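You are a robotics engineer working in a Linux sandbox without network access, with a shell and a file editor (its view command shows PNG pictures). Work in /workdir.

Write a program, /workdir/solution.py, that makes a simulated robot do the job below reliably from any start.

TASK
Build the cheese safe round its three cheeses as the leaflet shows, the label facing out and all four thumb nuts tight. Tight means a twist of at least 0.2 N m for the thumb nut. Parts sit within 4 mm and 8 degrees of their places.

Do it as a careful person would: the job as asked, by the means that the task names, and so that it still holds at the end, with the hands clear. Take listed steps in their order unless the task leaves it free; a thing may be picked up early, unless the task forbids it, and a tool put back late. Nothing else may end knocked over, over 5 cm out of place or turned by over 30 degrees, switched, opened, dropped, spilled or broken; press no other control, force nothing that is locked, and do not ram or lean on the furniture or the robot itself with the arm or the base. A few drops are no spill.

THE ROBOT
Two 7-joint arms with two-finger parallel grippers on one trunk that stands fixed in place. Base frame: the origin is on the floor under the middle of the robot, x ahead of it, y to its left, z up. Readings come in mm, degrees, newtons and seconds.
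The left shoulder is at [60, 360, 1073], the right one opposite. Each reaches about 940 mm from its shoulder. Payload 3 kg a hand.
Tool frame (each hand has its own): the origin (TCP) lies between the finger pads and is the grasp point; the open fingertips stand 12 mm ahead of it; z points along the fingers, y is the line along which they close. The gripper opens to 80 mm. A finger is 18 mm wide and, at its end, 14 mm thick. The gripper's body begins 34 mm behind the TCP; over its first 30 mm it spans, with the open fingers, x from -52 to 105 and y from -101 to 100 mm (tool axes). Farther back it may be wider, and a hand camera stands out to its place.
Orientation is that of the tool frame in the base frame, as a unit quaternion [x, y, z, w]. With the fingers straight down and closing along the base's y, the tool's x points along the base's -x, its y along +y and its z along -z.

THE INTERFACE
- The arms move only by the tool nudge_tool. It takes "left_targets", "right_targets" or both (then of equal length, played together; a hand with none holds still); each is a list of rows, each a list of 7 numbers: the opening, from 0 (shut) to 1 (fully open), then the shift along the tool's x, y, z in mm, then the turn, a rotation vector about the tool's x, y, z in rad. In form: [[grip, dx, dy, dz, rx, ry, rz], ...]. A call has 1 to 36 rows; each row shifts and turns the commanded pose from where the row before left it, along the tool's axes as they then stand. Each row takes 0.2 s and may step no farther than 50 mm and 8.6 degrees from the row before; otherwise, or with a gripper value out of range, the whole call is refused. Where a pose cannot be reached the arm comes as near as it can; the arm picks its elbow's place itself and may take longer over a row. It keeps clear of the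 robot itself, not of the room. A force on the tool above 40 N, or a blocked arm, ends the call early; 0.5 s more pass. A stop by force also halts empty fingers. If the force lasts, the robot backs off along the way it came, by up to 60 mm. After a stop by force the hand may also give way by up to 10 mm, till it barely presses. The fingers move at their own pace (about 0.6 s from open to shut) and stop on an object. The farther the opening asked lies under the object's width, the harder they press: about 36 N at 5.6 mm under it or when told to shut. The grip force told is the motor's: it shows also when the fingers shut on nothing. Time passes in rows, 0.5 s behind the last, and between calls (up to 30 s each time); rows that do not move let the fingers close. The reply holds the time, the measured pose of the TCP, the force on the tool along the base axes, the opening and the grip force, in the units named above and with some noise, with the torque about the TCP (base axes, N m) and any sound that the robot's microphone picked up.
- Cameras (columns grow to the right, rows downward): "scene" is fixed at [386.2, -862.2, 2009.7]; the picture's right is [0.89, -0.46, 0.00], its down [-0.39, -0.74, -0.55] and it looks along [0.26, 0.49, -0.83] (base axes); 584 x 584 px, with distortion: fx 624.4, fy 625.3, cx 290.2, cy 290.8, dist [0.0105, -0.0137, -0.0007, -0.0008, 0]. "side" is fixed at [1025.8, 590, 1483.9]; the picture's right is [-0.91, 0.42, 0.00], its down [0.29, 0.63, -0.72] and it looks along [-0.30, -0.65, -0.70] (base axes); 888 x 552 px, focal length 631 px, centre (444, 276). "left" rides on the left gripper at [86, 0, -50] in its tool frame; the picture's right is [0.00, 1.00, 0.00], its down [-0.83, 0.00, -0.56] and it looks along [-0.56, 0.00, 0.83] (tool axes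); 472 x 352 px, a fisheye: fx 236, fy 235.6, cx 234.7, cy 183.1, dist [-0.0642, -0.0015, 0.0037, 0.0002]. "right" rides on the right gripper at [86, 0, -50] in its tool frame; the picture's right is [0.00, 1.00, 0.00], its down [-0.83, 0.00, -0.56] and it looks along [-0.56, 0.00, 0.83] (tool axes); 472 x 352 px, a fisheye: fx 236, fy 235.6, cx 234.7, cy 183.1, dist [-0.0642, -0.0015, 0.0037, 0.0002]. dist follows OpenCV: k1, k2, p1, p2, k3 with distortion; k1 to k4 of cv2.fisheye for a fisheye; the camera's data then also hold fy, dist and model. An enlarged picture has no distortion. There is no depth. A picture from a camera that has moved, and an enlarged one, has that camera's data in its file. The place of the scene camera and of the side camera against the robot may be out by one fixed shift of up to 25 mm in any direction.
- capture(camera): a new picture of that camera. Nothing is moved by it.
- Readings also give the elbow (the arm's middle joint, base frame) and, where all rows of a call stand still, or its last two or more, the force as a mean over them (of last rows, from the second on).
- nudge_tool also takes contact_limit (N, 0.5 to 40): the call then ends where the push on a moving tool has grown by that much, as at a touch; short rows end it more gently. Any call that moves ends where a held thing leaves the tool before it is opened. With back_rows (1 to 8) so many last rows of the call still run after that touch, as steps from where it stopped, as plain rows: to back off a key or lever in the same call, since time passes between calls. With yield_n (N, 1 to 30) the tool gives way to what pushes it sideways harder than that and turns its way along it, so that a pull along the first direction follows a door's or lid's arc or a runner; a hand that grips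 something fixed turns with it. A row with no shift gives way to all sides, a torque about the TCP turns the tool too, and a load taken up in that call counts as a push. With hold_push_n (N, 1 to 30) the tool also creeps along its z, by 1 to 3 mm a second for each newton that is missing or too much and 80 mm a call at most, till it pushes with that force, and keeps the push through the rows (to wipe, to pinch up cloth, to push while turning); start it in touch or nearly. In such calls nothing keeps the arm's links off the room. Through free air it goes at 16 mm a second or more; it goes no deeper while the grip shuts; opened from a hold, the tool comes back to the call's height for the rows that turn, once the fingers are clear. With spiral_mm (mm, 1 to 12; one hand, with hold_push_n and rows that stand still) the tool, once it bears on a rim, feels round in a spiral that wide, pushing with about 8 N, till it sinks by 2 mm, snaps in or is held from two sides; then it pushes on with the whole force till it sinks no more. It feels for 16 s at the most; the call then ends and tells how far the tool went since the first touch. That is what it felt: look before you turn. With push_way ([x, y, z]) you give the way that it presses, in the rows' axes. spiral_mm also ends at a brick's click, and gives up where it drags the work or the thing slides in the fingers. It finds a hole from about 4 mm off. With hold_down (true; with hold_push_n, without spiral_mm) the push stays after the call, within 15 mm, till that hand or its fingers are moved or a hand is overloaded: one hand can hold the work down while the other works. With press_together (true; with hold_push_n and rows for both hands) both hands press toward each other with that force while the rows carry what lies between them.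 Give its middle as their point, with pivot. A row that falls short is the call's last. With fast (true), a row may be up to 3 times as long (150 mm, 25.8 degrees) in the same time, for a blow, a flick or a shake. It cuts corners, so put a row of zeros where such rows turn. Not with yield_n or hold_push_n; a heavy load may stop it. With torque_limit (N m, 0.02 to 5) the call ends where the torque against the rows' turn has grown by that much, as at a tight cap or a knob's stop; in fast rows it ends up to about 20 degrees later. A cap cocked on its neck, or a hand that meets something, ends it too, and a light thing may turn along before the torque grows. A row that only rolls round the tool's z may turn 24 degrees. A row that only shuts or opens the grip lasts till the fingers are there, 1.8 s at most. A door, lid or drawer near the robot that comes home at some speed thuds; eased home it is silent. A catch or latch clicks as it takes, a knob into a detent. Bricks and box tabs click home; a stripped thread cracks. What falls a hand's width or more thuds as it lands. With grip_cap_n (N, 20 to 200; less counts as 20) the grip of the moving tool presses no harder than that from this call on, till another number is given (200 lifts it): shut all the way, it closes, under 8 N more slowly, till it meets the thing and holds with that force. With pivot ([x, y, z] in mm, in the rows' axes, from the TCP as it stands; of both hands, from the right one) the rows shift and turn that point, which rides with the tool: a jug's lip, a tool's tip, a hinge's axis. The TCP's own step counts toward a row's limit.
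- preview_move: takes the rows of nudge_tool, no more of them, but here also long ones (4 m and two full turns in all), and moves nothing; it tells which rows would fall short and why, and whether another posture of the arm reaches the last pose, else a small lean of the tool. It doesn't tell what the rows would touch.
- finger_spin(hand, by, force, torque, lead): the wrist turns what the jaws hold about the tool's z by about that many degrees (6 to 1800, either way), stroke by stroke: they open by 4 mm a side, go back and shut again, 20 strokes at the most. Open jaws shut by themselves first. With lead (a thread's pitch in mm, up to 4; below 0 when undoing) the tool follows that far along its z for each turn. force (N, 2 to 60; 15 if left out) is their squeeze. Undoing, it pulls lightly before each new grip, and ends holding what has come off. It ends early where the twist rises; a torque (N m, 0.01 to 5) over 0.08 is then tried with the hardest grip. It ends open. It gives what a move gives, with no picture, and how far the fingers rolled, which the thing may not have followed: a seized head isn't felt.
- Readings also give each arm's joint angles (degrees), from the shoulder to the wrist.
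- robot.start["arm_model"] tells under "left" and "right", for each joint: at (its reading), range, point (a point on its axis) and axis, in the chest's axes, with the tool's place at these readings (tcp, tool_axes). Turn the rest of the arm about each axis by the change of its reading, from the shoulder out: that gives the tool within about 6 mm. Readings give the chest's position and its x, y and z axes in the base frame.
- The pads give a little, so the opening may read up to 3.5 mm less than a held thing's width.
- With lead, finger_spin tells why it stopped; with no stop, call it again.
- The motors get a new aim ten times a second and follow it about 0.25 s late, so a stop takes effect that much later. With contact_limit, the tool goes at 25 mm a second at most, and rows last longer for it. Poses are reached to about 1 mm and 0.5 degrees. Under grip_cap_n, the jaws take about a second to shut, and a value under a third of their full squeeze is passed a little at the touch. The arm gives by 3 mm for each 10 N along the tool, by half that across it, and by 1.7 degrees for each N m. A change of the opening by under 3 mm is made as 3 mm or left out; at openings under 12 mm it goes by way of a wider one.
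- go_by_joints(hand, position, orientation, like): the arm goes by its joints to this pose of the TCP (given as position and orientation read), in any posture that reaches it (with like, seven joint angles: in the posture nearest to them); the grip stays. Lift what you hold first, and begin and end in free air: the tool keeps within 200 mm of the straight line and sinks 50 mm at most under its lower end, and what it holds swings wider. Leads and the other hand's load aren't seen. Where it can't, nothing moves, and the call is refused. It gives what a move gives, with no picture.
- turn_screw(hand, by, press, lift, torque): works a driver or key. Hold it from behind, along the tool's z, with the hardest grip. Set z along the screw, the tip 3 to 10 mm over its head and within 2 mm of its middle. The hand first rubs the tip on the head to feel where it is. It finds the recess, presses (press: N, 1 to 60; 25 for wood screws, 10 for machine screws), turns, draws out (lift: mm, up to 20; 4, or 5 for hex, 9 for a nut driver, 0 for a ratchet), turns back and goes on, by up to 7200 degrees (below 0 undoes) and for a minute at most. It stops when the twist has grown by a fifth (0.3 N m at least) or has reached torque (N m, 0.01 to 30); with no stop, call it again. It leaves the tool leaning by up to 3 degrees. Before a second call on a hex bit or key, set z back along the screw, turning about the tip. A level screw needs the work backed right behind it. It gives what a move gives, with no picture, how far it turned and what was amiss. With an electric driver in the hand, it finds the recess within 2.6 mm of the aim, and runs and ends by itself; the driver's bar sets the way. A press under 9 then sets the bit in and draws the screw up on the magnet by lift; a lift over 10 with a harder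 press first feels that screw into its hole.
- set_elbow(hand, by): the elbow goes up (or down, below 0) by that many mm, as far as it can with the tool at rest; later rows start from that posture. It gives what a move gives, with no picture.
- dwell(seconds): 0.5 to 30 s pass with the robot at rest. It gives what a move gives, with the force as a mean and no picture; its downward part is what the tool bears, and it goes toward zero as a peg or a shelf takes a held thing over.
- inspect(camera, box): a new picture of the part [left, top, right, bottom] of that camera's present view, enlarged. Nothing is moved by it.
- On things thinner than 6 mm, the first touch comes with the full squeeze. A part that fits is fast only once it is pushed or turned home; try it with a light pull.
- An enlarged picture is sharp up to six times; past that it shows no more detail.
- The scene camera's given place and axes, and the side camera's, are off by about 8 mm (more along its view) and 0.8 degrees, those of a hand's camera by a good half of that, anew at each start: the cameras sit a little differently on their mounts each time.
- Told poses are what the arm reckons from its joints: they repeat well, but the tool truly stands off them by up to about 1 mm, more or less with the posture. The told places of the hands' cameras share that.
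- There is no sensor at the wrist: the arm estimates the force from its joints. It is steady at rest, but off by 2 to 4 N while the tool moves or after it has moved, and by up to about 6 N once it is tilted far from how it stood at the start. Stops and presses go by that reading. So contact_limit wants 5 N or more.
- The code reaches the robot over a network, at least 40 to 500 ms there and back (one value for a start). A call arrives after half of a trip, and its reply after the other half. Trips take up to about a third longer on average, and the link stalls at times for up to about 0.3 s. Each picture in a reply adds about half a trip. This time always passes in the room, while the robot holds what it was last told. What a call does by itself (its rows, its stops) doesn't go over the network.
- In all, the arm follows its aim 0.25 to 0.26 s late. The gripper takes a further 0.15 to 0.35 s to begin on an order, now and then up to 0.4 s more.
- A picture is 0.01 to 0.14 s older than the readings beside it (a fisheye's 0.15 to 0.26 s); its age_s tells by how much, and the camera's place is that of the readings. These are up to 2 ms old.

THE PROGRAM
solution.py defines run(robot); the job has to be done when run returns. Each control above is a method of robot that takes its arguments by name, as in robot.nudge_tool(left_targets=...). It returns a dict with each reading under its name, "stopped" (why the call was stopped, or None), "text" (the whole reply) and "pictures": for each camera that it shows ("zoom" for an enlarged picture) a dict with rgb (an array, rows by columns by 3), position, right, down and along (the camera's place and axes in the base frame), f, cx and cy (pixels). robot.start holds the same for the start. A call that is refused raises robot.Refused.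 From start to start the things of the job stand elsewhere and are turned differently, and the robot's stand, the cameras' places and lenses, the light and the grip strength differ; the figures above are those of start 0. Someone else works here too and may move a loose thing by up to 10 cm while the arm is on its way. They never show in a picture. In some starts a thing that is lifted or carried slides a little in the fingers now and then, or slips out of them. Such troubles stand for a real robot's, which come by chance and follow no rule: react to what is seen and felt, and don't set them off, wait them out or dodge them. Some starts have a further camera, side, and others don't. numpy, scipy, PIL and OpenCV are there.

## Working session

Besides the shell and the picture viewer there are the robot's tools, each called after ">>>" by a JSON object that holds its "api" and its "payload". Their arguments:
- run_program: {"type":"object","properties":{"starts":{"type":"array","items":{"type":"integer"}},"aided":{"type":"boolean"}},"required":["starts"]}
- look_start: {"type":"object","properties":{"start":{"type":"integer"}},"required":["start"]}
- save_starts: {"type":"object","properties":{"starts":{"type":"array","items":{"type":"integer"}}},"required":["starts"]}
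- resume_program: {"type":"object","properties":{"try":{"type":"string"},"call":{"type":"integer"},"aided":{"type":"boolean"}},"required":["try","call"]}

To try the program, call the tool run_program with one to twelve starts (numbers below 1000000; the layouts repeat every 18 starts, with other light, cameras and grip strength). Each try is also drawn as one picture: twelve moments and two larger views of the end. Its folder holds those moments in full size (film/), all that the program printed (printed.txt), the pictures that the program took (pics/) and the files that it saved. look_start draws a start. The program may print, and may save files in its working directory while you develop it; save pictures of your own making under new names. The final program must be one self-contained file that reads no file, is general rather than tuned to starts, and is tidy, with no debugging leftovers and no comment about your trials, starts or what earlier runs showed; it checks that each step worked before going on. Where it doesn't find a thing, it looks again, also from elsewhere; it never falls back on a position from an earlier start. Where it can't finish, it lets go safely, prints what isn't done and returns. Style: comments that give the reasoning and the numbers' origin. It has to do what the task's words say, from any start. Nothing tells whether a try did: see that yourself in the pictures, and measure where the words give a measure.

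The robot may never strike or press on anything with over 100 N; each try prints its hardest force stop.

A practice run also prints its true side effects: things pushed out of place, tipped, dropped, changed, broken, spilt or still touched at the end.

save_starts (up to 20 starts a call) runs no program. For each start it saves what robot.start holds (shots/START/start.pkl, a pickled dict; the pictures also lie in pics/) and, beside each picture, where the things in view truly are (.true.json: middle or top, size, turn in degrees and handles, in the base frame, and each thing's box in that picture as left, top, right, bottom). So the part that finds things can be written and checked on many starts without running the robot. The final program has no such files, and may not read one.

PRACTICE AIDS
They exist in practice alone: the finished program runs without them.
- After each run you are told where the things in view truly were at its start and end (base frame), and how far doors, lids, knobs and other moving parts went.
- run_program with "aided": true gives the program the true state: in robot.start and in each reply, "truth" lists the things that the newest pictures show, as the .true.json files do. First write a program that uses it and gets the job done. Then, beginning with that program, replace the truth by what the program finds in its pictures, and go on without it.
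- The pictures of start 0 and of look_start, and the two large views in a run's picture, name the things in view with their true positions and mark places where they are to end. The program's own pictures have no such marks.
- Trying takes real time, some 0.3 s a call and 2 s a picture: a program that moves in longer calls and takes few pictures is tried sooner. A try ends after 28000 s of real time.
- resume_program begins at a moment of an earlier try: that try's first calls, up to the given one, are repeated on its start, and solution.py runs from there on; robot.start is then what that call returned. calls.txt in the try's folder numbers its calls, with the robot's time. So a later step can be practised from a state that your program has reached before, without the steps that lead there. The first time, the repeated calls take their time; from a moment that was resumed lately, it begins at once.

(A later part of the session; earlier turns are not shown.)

```bash
cd /workdir; ls; ls dev; wc -l dev/*.py
```

```text
dev
dev_v1
dev_v2
pics
runs
shots
solution.py
start0
arms.py
bench.py
build.py
builder.py
devtools.py
e1.py
e2.py
e3.py
e4.py
e5.py
ed.py
f1.py
f2.py
fake.py
fakeall.sh
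finder.py
fsum.sh
geo.py
ik.py
lg
lib0.py
load.py
m1.py
m2.py
m3.py
m4.py
m5.py
meas.py
mkx.sh
mont.py
pics.py
rec.py
routes.py
rs.py
shapes.py
t1.py
t2.py
t3.py
t4.py
t5.py
t6.py
t7.py
v1.py
v2.py
v3.py
v4.py
v5.py
vision.py
wrapdev.py
x1.py
x2.py
x3.py
x4.py
x4t.py
x5.py
x5g.py
   202 dev/arms.py
   410 dev/bench.py
    16 dev/build.py
   870 dev/builder.py
    51 dev/devtools.py
    30 dev/e1.py
    42 dev/e2.py
    15 dev/e3.py
    28 dev/e4.py
    20 dev/e5.py
     9 dev/ed.py
    27 dev/f1.py
    14 dev/f2.py
   133 dev/fake.py
   267 dev/finder.py
    89 dev/geo.py
    22 dev/ik.py
    56 dev/lib0.py
     9 dev/load.py
     9 dev/m1.py
    23 dev/m2.py
    33 dev/m3.py
    17 dev/m4.py
    17 dev/m5.py
    65 dev/meas.py
    13 dev/mont.py
     7 dev/pics.py
    23 dev/rec.py
   153 dev/routes.py
    24 dev/rs.py
   277 dev/shapes.py
     6 dev/t1.py
    12 dev/t2.py
     6 dev/t3.py
    18 dev/t4.py
    19 dev/t5.py
    17 dev/t6.py
    12 dev/t7.py
    26 dev/v1.py
    31 dev/v2.py
    39 dev/v3.py
    25 dev/v4.py
    13 dev/v5.py
   400 dev/vision.py
   103 dev/wrapdev.py
     6 dev/x1.py
    52 dev/x2.py
    17 dev/x3.py
   139 dev/x4.py
   139 dev/x4t.py
    29 dev/x5.py
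    30 dev/x5g.py
  4110 total
```

```bash
cd /workdir/dev; cat builder.py
```

```text
# ----------------------------------------------------------------------------
# Grips
# ----------------------------------------------------------------------------

NUT_HOLD = 15.0     # the TCP's height over a nut's underside
# The same for the cheeses, with their widths there: low down, where the cone is nearly upright too.
CHEESE_HOLDS = {"goat cheese": (15, 44.8), "washed cheese": (16, 44), "ashed cheese": (17, 42)}


def roof_grips():
    """By the handle. Where the arm is too short for that the hand leans; the light roof turns with the pads."""
    return [Grip(tool_pose(0, 0, 27, yaw, 0, lean), 16, 19, hover=70, drawback=abs(lean),
                 settled=tool_pose(0, 0, 27, yaw))
            for lean in (0, 3, -3, 6, -6, 9, -9, 12, -12) for yaw in (0, 180)]


def rim_grips():
    """One finger in the base's recess, one outside its long edge. Off the middle,
    away from the camera's side, so that the camera clears the rod."""
    return [Grip(tool_pose(-side * along, 69.7 * edge, 27.5, 90 - 90 * side), 46.6, 5, hover=60)
            for along in (15, 22, 30) for side in (-1, 1) for edge in (-1, 1)]


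def rack_grips():
    """By an end bar, 11 mm towards the camera, so that the rod passes between the hand's body and the camera."""
    return [Grip(tool_pose(82 * end, 11 * side, 25.5, 90 * side), 8, 15, hover=70)
            for end in (-1, 1) for side in (-1, 1)]


def cheese_grips(kind):
    """A little towards the rack's middle, which keeps the hand's body off the rods, or farther, past the posts.
    A cheese is round, so the hand may come from any side; squarely across the slate is best."""
    height, width = CHEESE_HOLDS[kind]
    depth = SHAPES[kind].high[2] - height + 12
    return [Grip(turn("z", about) @ tool_pose(-inward * np.sign(CHEESES[kind]), 0, height, yaw), width, depth,
                 hover=depth + 25, drawback=abs(about) / 10 + 4 * inward, shut=width - 3.5)
            for inward in (3, 7) for about in range(-90, 90, 15) for yaw in (0, 180)]


def post_grips():
    """At the very top, so that the hand's body stays 4 mm over the rod when the post is home."""
    return [Grip(tool_pose(0, 0, POST_HEIGHT - 8, yaw), 26, 20) for yaw in (0, 90, 180, 270)]


def corner_grips(panel):
    """A top corner, with the hand tilted back in the panel's plane. That reaches
    farther, and leaves the top rail free for the other hand."""
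    half = panel.shape.high[0]
    return [Grip(tool_pose(end * (half - inward), 0, PANEL_HEIGHT - 0.8 * inward, 90 - 90 * end, -tilt), 6,
                 1.3 * inward + 12, drawback=(12 - inward) + abs(tilt - 45) / 5, margin=12 if panel.has_fallen else 6.5)
            for end in (-1, 1) for inward in (12, 9, 6) for tilt in (35, 45, 55, 65)]


def rail_grip(panel, end):
    """The top rail, upright, so near one end that the camera looks down on that end's face."""
    return Grip(tool_pose(end * (panel.shape.high[0] - 42), 0, PANEL_HEIGHT - 8, 90 - 90 * end), 6, 20)


def nut_grips():
    """The fingertips end 3 mm over the nut's underside. It has no front, so its own x is taken along the tool's."""
    return [Grip(tool_pose(0, 0, NUT_HOLD, yaw), 25, 15, settled=tool_pose(0, 0, NUT_HOLD, 0))
            for yaw in range(0, 360, 15)]


class Makeshift(Grip):
    """Only good for standing a part up, or for bringing it nearer."""


def handy(arm, part, grips):
    """Those grips with which the hand comes from above, keeps its wrist bent and stays clear of the part itself."""
    return [grip for grip in grips for tool in [part.pose @ grip.pose]
            if tool[2, 2] < -0.3 and arm.reaches(tool) and arm.want_of_bend(tool) < 20
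            and clearance(grip.pose, grip.opening, part.shape.skin) > 1]


def post_makeshifts(post):
    """For one that has toppled or stands too far off; the fingers stop 5 mm short. At 40 degrees to its axis,
    the hand can both take it lying and stand it up. Either end of one that lies may serve as its top."""
    ends = [np.eye(4)] + [shift(z=POST_HEIGHT) @ turn("y", 180)] * post.has_fallen
    return [Makeshift(end @ pose, 26, 26, hover=50, settled=pose, drawback=abs(abs(tilt) - 40) / 2 + (118 - height) / 3)
            for tilt, yaw, height in product(range(-115, 125, 10), range(0, 360, 90), (118, 108, 65))
            for pose in [tool_pose(0, 0, height, yaw, tilt) @ shift(z=-5)] for end in ends]


def round_makeshifts(part):
    """The same for a nut or a cheese. Best is a grip with which it comes upright between -15 and 45 degrees
    of tilt, as the hand then clears the table. A grip by its two faces can only move it to where there is room."""
    if part.kind == "nut":
        heights, width, short, squeeze = (6, 11), 25, 7, np.inf
    else:
        heights, width, short, squeeze = CHEESE_HOLDS[part.kind][:1], CHEESE_HOLDS[part.kind][1], 3, 3.5
    level = np.degrees(np.arctan2(part.pose[2, 1], part.pose[2, 0]))
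    holds = [(tool_pose(0, 0, height, level + yaw, tilt), width, max(abs(tilt - 15) - 30, 0) / 2 + (height - heights[0]) / 3)
             for tilt, yaw, height in product(range(-175, 185, 10), range(0, 360, 15), heights)]
    holds += [(frame(part.shape.middle) @ turn("z", level + about) @ turn("x", 90) @ tool_pose(0, 0, 0, yaw),
               part.shape.high[2], 40) for about in range(0, 360, 15) for yaw in (0, 180)]
    return [Makeshift(pose @ shift(z=-short), span, 0.7 * width + 8, hover=0.7 * width + 33, shut=max(span - squeeze, 0),
                      drawback=drawback + 30 * slope)
            for pose, span, drawback in holds for slope in [abs(part.pose[2, :3] @ pose[:3, 1])] if slope < 0.45]


def makeshift_grips(part):
    grips = round_makeshifts(part) if part.shape.is_round else post_makeshifts(part) if part.kind == "post" else []
    return sorted(grips, key=lambda grip: grip.drawback)


def pressing_grips(part):
    """The tips of the wide open fingers on a part that lies flat: about its middle, or along a rim; where it is
    lowest, if it is propped up. For each place and turn of the hand, a list of tilts, which reach farther."""
    if part.has_fallen:
        width, thickness, height = part.shape.high
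        face = shift(z=height / 2) @ turn("x", -90 * np.sign(part.pose[2, 1])) @ shift(z=thickness)
        half, spots = (width, height / 2), [face @ turn("z", 90)]
    else:
        face, half, spots = shift(z=part.shape.top), part.shape.boxes[0, 1, :2], []
    for quarter in range(4):
        along, out = half[quarter % 2], half[1 - quarter % 2]
        spare = along - 56      # beside the fingers
        spots += [face @ turn("z", 90 * quarter) @ shift(x, out - 10)
                  for x in ((0, spare, -spare) if spare > 20 else (0,) if spare > 0 else ())]
    spots = [raised(part.pose @ spot, 6) for spot in spots]
    lowest = min(spot[2, 3] for spot in spots)
    # A tilted fingertip touches with its lower edge, 9 mm off its middle.
    return [[Grip(inverse(part.pose) @ tool_pose(*spot[:3, 3], yaw_of(spot) + yaw, tilt) @ shift(5 * np.sign(tilt), 0, -12),
                  67, 0, drawback=abs(tilt)) for tilt in (0, 20, -20, 28, -28, 35, -35)]
            for spot in spots if spot[2, 3] < lowest + 7 for yaw in (90, 270)]


# ----------------------------------------------------------------------------
# The job
# ----------------------------------------------------------------------------

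CHEESES = {"goat cheese": -52, "ashed cheese": 0, "washed cheese": 52}     # along the rack, as the leaflet shows
# Each panel with the rods that it stands between. The front is the base's -y side.
WALLS = [("long panel", ((-95, 70), (95, 70))), ("short panel", ((95, -70), (95, 70))),
         ("short panel", ((-95, -70), (-95, 70))), ("labelled panel", ((-95, -70), (95, -70)))]
POST_YAWS = {(-95, -70): 0, (95, -70): 90, (95, 70): 180, (-95, 70): 270}     # both grooves face along the walls

# All fits have about 1 mm of play. Where a part lands on a rim, these steps to the side are tried in turn.
SIDESTEPS = [(0, 0), (0, 0), (0.7, 0.7), (-0.7, -0.7), (0.7, -0.7), (-0.7, 0.7), (1.3, 0), (-1.3, 0), (0, 1.3), (0, -1.3)]
GROOVE_STEPS = [0, 0, 1.2, -1.2, 0.5, -0.5, 2.3, -2.3]

# A panel goes in one corner at a time. Each stage names the corner that it tests (0 near, 1 far) and its
# poses: the near corner's distance from its groove's floor, its depth, and how much higher the far corner is.
# Backing the near end against its groove's floor gives the far corner all of the play.
ENTRY = [(0, [(2.5, 4, 10)]), (1, [(-0.2, 4, 7), (-0.3, 7, 1.5)]), (1, [(0.3, 15, 0.5)])]

PITCH = 1.0         # of the rods' M6 thread
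STROKE = 280.0      # what the wrist can turn through, with 15 degrees to spare at each end
TIGHT = 0.2         # N m, as the task asks


def edge_goal(panel):
    """A panel that lies flat can't be pinched. Its goal is the table's front edge before the left arm, with the grip
    at a top corner 35 mm out in the air. If it is propped up, it first goes 70 mm downhill, off its prop."""
    slope = panel.pose[:2, 1] * np.sign(panel.pose[2, 1])
    if np.linalg.norm(slope) > np.sin(np.radians(7)):
        aim = panel.middle[:2] + 70 * slope / np.linalg.norm(slope)
        return lambda carried, yaws: 20 * (np.linalg.norm(carried(panel.shape.middle)[..., :2] - aim, axis=-1) - 8).clip(0)
    grip = min(corner_grips(panel), key=lambda grip: grip.drawback - (panel.pose @ grip.pose)[2, 1])
    fingers = (panel.pose @ grip.pose)[:3, 2]
    heading = np.degrees(np.arctan2(fingers[1], fingers[0])) - yaw_of(panel.pose)

    def goal_cost(carried, yaws):
        x, y, _ = np.moveaxis(carried(grip.pose[:3, 3]), -1, 0)
        misses = np.abs(x - TABLE_AREA[0][0] + 35) - 6, np.abs(y - 210) - 210, np.abs(wrap(yaws + heading)) - 15
        return 20 * np.clip(misses, 0, None).sum(0)

    return goal_cost


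def reach_goal(arm, grips, things=np.zeros((0, 3))):
    """Any place where the arm has 35 mm to spare at one of these grips, and the hand has room among the things."""
    def goal_cost(carried, yaws):
        places = np.array([carried(grip.pose[:3, 3]) for grip in grips])
        return (20 * (35 - arm.spare_reach(places)).clip(0) + 5 * (110 - room(places)).clip(0)).min(0)

    room = room_map(things, ROOM)
    return goal_cost


class Builder(Bench):
    def __init__(self, robot):
        super().__init__(robot)
        self.surveys = 0
        self.shaken = False     # has something come down near the cheeses?
        self.label_side = -1    # the sign of y on the labelled panel's outer face

    def steps(self):
        steps = [("look round", self.survey), ("clear the roof out of the way", self.park_roof),
                 ("bring the base within reach", self.fetch_base), ("rack", self.fit_rack),
                 ("slide the base to the work place", self.slide_to_work)]
        steps += [(kind, partial(self.set_cheese, kind)) for kind in CHEESES]
        steps += [(f"post {i + 1}", partial(self.set_post, rod)) for i, rod in enumerate(RODS)]
        steps += [(kind, partial(self.set_panel, kind, rods)) for kind, rods in WALLS]
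        steps += [("roof", self.set_roof)]
        steps += [(f"nut {i + 1}", partial(self.set_nut, rod)) for i, rod in enumerate(RODS)]
        return steps

    def carry_out(self, step):
        """A step takes up from wherever its part is, so after a mishap it can simply be begun again."""
        for attempt in range(8):
            try:
                if attempt:
                    self.get_clear()
                    self.shaken |= any(np.linalg.norm((part.middle - self.base.place)[:2]) < 250 for part in self.lost)
                    self.find_lost()
                self.take_posture(self.right)
                step()
                break
            except Mishap as mishap:
                print(f"Starting the step again: {mishap}.")
                for arm in self.arms:
                    arm.misses.append(arm.bound_for)
        else:
            raise Failure("it went wrong eight times")
        # Once a wall stands, the hand can't get at the cheeses any more.
        if self.shaken and not any(part.kind in PANELS for part in self.built()):
            self.shaken = False
            self.carry_out(self.check_cheeses)

    # -- what is where

    def find(self, kind, views, count=1, foot=0.0):
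        """Add so many parts of this kind, standing `foot` mm over the table, to the known ones."""
        for pose, _ in candidates(views, SHAPES[kind], *TABLE_AREA, count + 8, shift(z=foot)):
            part = Part(kind, pose)
            if overlaps(part, self.parts):
                continue
            reach = 14 if kind in PANELS else 6     # a panel's top says little about where it ends
            support = fit(best_views(part, views), {part: freedom(part)}, self.parts, reach)[part]
            if support > 0.4 and not overlaps(part, self.parts):
                self.parts.append(part)
                if len(self.all_of(kind)) == count:
                    return
        raise Mishap(f"a {kind} is not to be seen")

    def survey(self):
        """Each new attempt looks from other places."""
        self.parts, views, sightings = [], [], []
        jog = np.array([-8, 30, 0, 10]) * (-1) ** self.surveys * ((self.surveys + 1) // 2)
        self.surveys += 1
        for arm in self.arms:
            arm.camera.mount = nominal_mount()
        for stances in LOOK_ROUND:
            views += self.look_from(np.array(stances) + jog)
            if not self.parts:
                for view in views:
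                    learn_table_tone(view)
                for kind in ("base", "roof"):
                    found = candidates(views[1:], SHAPES[kind], *TABLE_AREA, 1)
                    if not found:
                        raise Mishap(f"the {kind} is not to be seen")
                    self.parts.append(Part(kind, nearest_turn(found[0][0], -90, 180)))
            for view in views[-2:]:
                for part in self.parts:
                    seen = apply(view.seen_pose(part), part.shape.points)
                    if view.shows(seen).mean() > 0.7 and np.linalg.norm(seen, axis=1).mean() < 520:
                        arm = getattr(self, view.camera.hand)
                        sightings.append(sighting(self.enlarged(arm, apply(part.pose, part.shape.points), 15), part))
        cameras = [trace.view.camera for trace in calibrate(filter(None, sightings))]
        if min(cameras.count(arm.camera) for arm in self.arms) < 2:
            raise Mishap("too little was seen to tell how the cameras sit")
        for kind, count, foot in [("rack", 1, 0), ("slate", 1, 0), *[(cheese, 1, SLATE_TOP) for cheese in CHEESES],
                                  ("post", 4, 0), ("nut", 4, 0), ("labelled panel", 1, STAND_FLOOR),
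                                  ("long panel", 1, STAND_FLOOR)]:
            self.find(kind, views, count, foot)
        # The short panels, half hidden, stand in the stand's two inner slots; each is looked at again before use.
        first, last = self.all_of(*PANELS)
        last.pose = nearest_turn(last.pose, yaw_of(first.pose), 180)
< truncated lines 273-601 >
...e panel out, far end to the right, just over the table;
        the right one looks at its face and at its end, and takes it by the top rail."""
        left, right = self.left, self.right
        end = -np.sign(left.grip.pose[0, 3])
        grip = rail_grip(panel, end)
        self.travel(left, self.hand_over_pose(-90 * end))
        self.leave(left)
        try:
            above = panel.pose @ grip.pose @ shift(z=-grip.hover)
            views = []
            for pose in (above @ shift(65, 25, -30) @ turn("z", 65), above):
                self.travel(right, pose, grip.opening, make_room=False)
                views.append(self.enlarged(right, apply(panel.pose, panel.shape.skin), 10))
            if fit(views, {panel: HELD_OUT}, self.in_room(), 16, FROM_AFAR)[panel] < 0.4:
                raise Mishap(f"the {panel.kind} can't be made out in the left hand")
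            if panel.kind == "labelled panel":
                self.label_side = label_side(views[0], panel)
            self.reach_round(right, panel, grip)
            self.close_on(right, panel, grip)
        except Mishap:
            panel.pose, panel.hand, left.held = inverse(left.pose) @ panel.pose, left.name, panel
            raise
        self.let_go(left)

    def take_panel(self, panel):
        """Returns whether a hand has a grip on it. Only the left one comes in level, and only with its y up."""
        def is_handy(arm, grip):
            _, y_up, z_up = (panel.pose @ grip.pose)[2, :3]
            return z_up < -0.4 or arm is self.left and y_up > 0.7

        choices = [(self.left, corner_grips(panel)), (self.right, [rail_grip(panel, -1), rail_grip(panel, 1)])]
        on_base = self.on_base(panel)
        for arm, grips in choices[::-1] if on_base else choices:
            grips = [grip for grip in grips if is_handy(arm, grip)]
            if arm is self.left and self.best_grip(arm, panel, grips):
                self.take_posture(arm, ELBOW_LEFT if panel.has_fallen else ELBOW_RIGHT, slack=5)
            if self.take(arm, panel, grips):
                panel.shape = SHAPES[panel.kind]
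                self.feel(arm, arm.within_reach(raised(arm.aim, 160 if on_base else 32)), limit=10.0)
                return True
        return False

    def fetch_panel(self, kind):
        """From the stand by way of the left hand; or from wherever it has ended up."""
        panel = min(self.loose(kind), key=lambda part: (part.home is None, np.linalg.norm(part.place - self.left.shoulder)))
        for arm in self.arms:
            if arm.held not in (None, panel):
                self.put_down(arm, self.free_spot(arm))
        slides = 0
        while not panel.hand and not self.take_panel(panel):
            if not panel.has_fallen or slides == 6:
                raise Failure(f"the {kind} can't be taken where it is")
            self.drag(panel, edge_goal(panel))
            slides += 1
        if self.left.held:
            self.hand_over(panel)
        return panel

    def check_panel_hold(self):
        """Across the pads by its edges, between them by its end face. Returns that face as it looks now."""
        arm, panel = self.right, self.right.held
        view, before = self.view_of_held(arm), panel.pose
        fit([view], {panel: ACROSS_PADS}, reach=4)
        panel.pose = EndFace(view, panel).measured_pose()
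        if panel.pose is None or fit([view], {panel: ACROSS_PADS}, reach=0)[panel] < 0.45:
            panel.pose = before
            raise Mishap(f"the {panel.kind} doesn't sit in the fingers as it did")
        return EndFace(view, panel)

    def wall(self, rods, seen=False):
        """A frame at the floor of the first rod's groove, level with the posts' tops, with x towards
        the other groove; on request from pictures, as each post has 1 mm of play on its rod."""
        arm = self.right
        tops = [Part("post top", self.base.pose @ placed(*rod, EAVES, POST_YAWS[rod])) for rod in rods]
        for top in tops if seen else ():
            expected, view = top.pose, self.enlarged(arm, apply(top.pose, top.shape.skin), 8)
            if not view or fit([view], {top: IN_SOCKET}, [self.base, arm.held], 4)[top] < 0.7 or gap(expected, top.pose)[0] > 5:
                raise Mishap("a post's top can't be made out")
        near, far = (top.place + GROOVE * max(top.pose[:3, :2].T, key=lambda axis: axis @ (other.place - top.place))
                     for top, other in (tops, tops[::-1]))
        return placed(*near[:2], self.base.place[2] + EAVES, np.degrees(np.arctan2(*(far - near)[1::-1])))

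    def tool_at_wall(self, wall, along, depth, rise=0.0, near=0.0, far=0.0):
        """Where the tool has to be for the held panel's lower corner on the camera's side to be `along` from
        its groove's floor and `depth` deep, the far corner `rise` higher, and the two `near` and `far` aside."""
        panel = self.right.held
        half, end = panel.shape.high[0], np.sign(panel.pose[0, 0])
        lie = turn("z", np.degrees((far - near) / (2 * half))) @ turn("y", -np.degrees(rise / (2 * half)))
        return wall @ shift(along, near, -depth) @ lie @ inverse(panel.pose @ placed(end * half, 0, 0, 90 + 90 * end))

    def enter_grooves(self, rods, aside):
        """Returns the wall's frame and the sidesteps with which both corners went in."""
        arm, misses = self.right, [0, 0]
        while max(misses) < len(GROOVE_STEPS):
            # Right over its slot the panel would hide one of the posts, and the other would hide its foot.
            self.travel(arm, self.tool_at_wall(self.wall(rods), 1, -36, 0, aside, aside))
            face = self.check_panel_hold()
            self.check_base(arm)
            wall, sidesteps = self.wall(rods, seen=True), [GROOVE_STEPS[count] for count in misses]
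            along, _, rise = ENTRY[0][1][0]
            self.move({arm: [self.tool_at_wall(wall, along, depth, rise, *sidesteps) for depth in (-36, -4)]}, settle=1)
            for corner, poses in ENTRY:
                # A corner that lands on a post swings the panel by 2 degrees or more; a rub, by a third of that.
                if any(self.feel(arm, self.tool_at_wall(wall, *pose, *sidesteps), 6.0, 1.5) > 1.5 for pose in poses) \
                        or EndFace(self.view_of_held(arm), arm.held).moved_since(face) > 0.5:
                    misses[corner] += 1
                    break
            else:
                return wall, sidesteps
            self.feel(arm, raised(arm.aim, 50), limit=12.0)
        raise Mishap(f"the {arm.held.kind} doesn't find its grooves")

    def set_panel(self, kind, rods):
        arm, panel = self.right, self.fetch_panel(kind)
        middle = apply(self.base.pose, (*np.mean(rods, 0), DECK))
        outward = (middle - self.base.place) * (1, 1, 0)

        def drawback(rods):
            tool = self.tool_at_wall(self.wall(rods), 0, 0)
            label_inside = kind == "labelled panel" and self.label_side * (tool @ panel.pose)[:3, 1] @ outward < 0
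            return abs(arm.twist(tool)) + 1000 * label_inside

        rods = min((rods, rods[::-1]), key=drawback)
        # The panel is measured beside its slot: outside, against the table, where the arm allows that.
        aside = 45 * np.sign(self.wall(rods)[:3, 1] @ outward)
        if not arm.is_at_ease(self.tool_at_wall(self.wall(rods), 1, -36, 0, aside, aside)):
            aside = -aside
        wall, sidesteps = self.enter_grooves(rods, aside)
        self.lower(self.tool_at_wall(wall, 0.8, EAVES - DECK - 4, 0, *sidesteps))
        if self.feel(arm, self.tool_at_wall(wall, 0.8, EAVES - DECK + 1, 0, *sidesteps), 6.0, 1.5) > 3.5:
            raise Mishap(f"the {kind} doesn't reach the base")
        yaw = yaw_of(inverse(self.base.pose) @ self.pose_of(panel))
        seat = placed(*np.mean(rods, 0), DECK, 90 * round(yaw / 90))
        self.let_go(arm)
        heading = np.degrees(np.arctan2(outward[1], outward[0]))
        faces = [tool_pose(*middle[:2], TABLE + ROD_TOP + 40, heading + turned) for turned in (0, 30, -30, 50, -50)]
        self.see_seated(panel, seat, next(pose for pose in faces if abs(arm.twist(pose)) < 125))
        if kind == "labelled panel":
            self.label_side = label_side(self.enlarged(arm, apply(panel.pose, panel.shape.skin)), panel)
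            if self.label_side * panel.pose[:3, 1] @ outward < 0:
                raise Mishap("the label faces inward")
        panel.seat = seat

    # -- step 7: the roof

    def set_roof(self):
        arm, seat, mouth = self.right, shift(z=EAVES), ROD_TOP - EAVES
        if arm.held or self.on_base(self.all_of("roof")[0]):
            self.put_down(arm, self.fetch("roof", roof_grips()).home)
        # The held roof hides everything, so the rods are looked at first, from where the hand will be.
        self.travel(arm, self.base.pose @ tool_pose(0, 0, ROD_TOP + 90, 0), 80)
        self.check_base(arm)
        self.fetch("roof", roof_grips())
        seat = min((seat, seat @ turn("z", 180)),
                   key=lambda seat: abs(arm.twist(self.tool_for(arm, self.base.pose @ seat))))
        self.bring_over(seat, mouth + 14, see_base=False)
        target = self.ease_in(self.base.pose @ seat, mouth + 4, mouth - 8, may_swing=True)
        self.lower(self.tool_for(arm, target, 4))
        if self.feel(arm, self.tool_for(arm, target, -1.5), 6.0, 1.5) > 4:
            raise Mishap("the roof doesn't reach the posts")
        self.release(seat)

    # -- step 8: the nuts

    def is_on_rod(self, nut, rod):
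        x, y, z = apply(inverse(self.base.pose), self.pose_of(nut)[:3, 3])
        return np.hypot(x - rod[0], y - rod[1]) < 8 and EAVES < z < ROD_TOP - 3

    def find_rod(self, rod):
        """Its tip, from two sides at right angles; the wrist ends wound back for the first stroke."""
        arm, tip = self.right, Part("rod end", self.base.pose @ shift(*rod, ROD_TOP))
        views = []
        for twist in (STROKE / 2 - 90, STROKE / 2):
            self.travel(arm, self.tool_for(arm, placed(*tip.place, arm.easy_yaw(tip.place) + twist), 22))
            views.append(self.enlarged(arm, apply(tip.pose, tip.shape.skin), 10))
        if fit(views, {tip: STANDING_ROUND}, reach=5)[tip] < 0.5:
            raise Mishap("the rod's tip can't be made out")
        return placed(*tip.place, arm.easy_yaw(tip.place) + STROKE / 2)

    def start_nut(self, rod):
        """A nut slides 6 mm onto its rod before the thread takes. Set on the tip up to 2 mm off, it
        centres itself when it is turned under a light push."""
        arm = self.right
        for _ in range(3):
            nut = self.fetch("nut", nut_grips())
            place = apply(self.base.pose, (*rod, ROD_TOP))
            self.bring_over(placed(*rod, ROD_TOP, arm.easy_yaw(place) + STROKE / 2 - 90 - yaw_of(self.base.pose)), 22)
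            if abs(nut.place[2] - NUT_HOLD) < 2:
                break
            # It has slid, and may hang askew: it is set on the roof, between the rod and the handle, and taken anew.
            spot = apply(self.base.pose, (0.55 * rod[0], 0.8 * rod[1], EAVES + ROOF))
            self.put_down(arm, placed(*spot, yaw_of(self.pose_of(nut))))
        else:
            raise Mishap("the nut keeps sliding in the fingers")
        tip = self.find_rod(rod)
        self.move({arm: [self.tool_for(arm, tip, 3)]}, settle=1)
        for way in (1, -1, 1):
            self.feel(arm, raised(arm.aim, tip[2, 3] - 7 - (arm.aim @ nut.pose)[2, 3]), 6.0, 1.2)
            if self.pose_of(nut)[2, 3] < tip[2, 3] - 3.5:
                return nut
            self.play({arm: arm.rows([raised(arm.aim, -1.5)], 1.0) + arm.roll(way * STROKE)})
        raise Mishap("the nut doesn't go onto its rod")

    def stroke(self, nut, shut, degrees=STROKE, step=23.9):
        """Wind the wrist back with open fingers if need be, shut them, and turn the nut, following it down its
        thread. Once it is home the pads slip, at a twist that goes with their squeeze and can't harm the thread."""
        arm, rows = self.right, []
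        if arm.twist(arm.aim) - degrees < -STROKE / 2 - 5:
            arm.opening = 33.0
            upright = tool_pose(*arm.aim[:2, 3], nut.place[2] + NUT_HOLD, yaw_of(arm.aim))
            rows = arm.still(1) + arm.rows([upright], 5.0) + arm.roll(arm.twist(arm.aim) - STROKE / 2)
        arm.opening = shut
        if self.play({arm: rows + arm.still(1)}, grip_cap_n=32) or not arm.pinches(arm.grip):
            raise Mishap("the nut isn't between the fingers")
        lead = min(PITCH * degrees / 360, nut.place[2] - self.base.place[2] - EAVES - ROOF)
        stopped = self.play({arm: arm.rows([raised(arm.aim, -lead)], 1.0) + arm.roll(degrees, step) + arm.still(2)})
        nut.pose = shift(*arm.pose[:2, 3], nut.place[2] - lead)
        if stopped:
            raise Mishap(stopped)

    def felt_twist(self, nut):
        """The twist that the nut holds against a short turn, less the reading with open fingers. Friction in
        the wrist's joints hides a changing part of it, so the best of several tries counts."""
        arm, best = self.right, 0.0
        for _ in range(8):
            self.stroke(nut, 0.0, 6, 2)
            held = arm.moment[2]
            self.set_opening(arm, 33.0)
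            best = max(best, held - arm.moment[2])
            if best >= TIGHT:
                break
        return best

    def set_nut(self, rod):
        arm = self.right
        nut = next((nut for nut in self.loose("nut") if self.is_on_rod(nut, rod)), None)
        if nut is None or not (arm.held or self.take(arm, nut, nut_grips())):
            nut = self.start_nut(rod)
        self.leave(arm)
        # Six turns, or eight strokes, bring it onto the roof. They are made with the lightest grip, the last with a firm one.
        twist = 0.0
        for light_strokes in (8, 2, 2):
            if twist < TIGHT:
                for _ in range(light_strokes):
                    self.stroke(nut, 22.0)
                self.stroke(nut, 0.0, step=12)
                twist = max(twist, self.felt_twist(nut))
        if twist < TIGHT / 2:   # a free nut reads a quarter at most
            raise Mishap("the nut doesn't come tight")
        if twist < TIGHT:
            print(f"A nut has come to its stop, but only {twist:.2f} N m of its twist could be felt.")
        self.let_go(arm)
        self.check_base(arm)
        seat = shift(*rod, EAVES + ROOF)
        self.see_seated(nut, seat, arm.aim)
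        nut.seat = seat


def run(robot):
    builder = Builder(robot)
    steps = builder.steps()
    for number, (name, step) in enumerate(steps):
        try:
            builder.carry_out(step)
        except Exception as error:      # whatever it was, nothing may stay in the hands
            print(f"Giving up at '{name}': {error}. Not done: {', '.join(name for name, _ in steps[number:])}.")
            break
    else:
        print("The cheese safe is built.")
    builder.stand_down()
```

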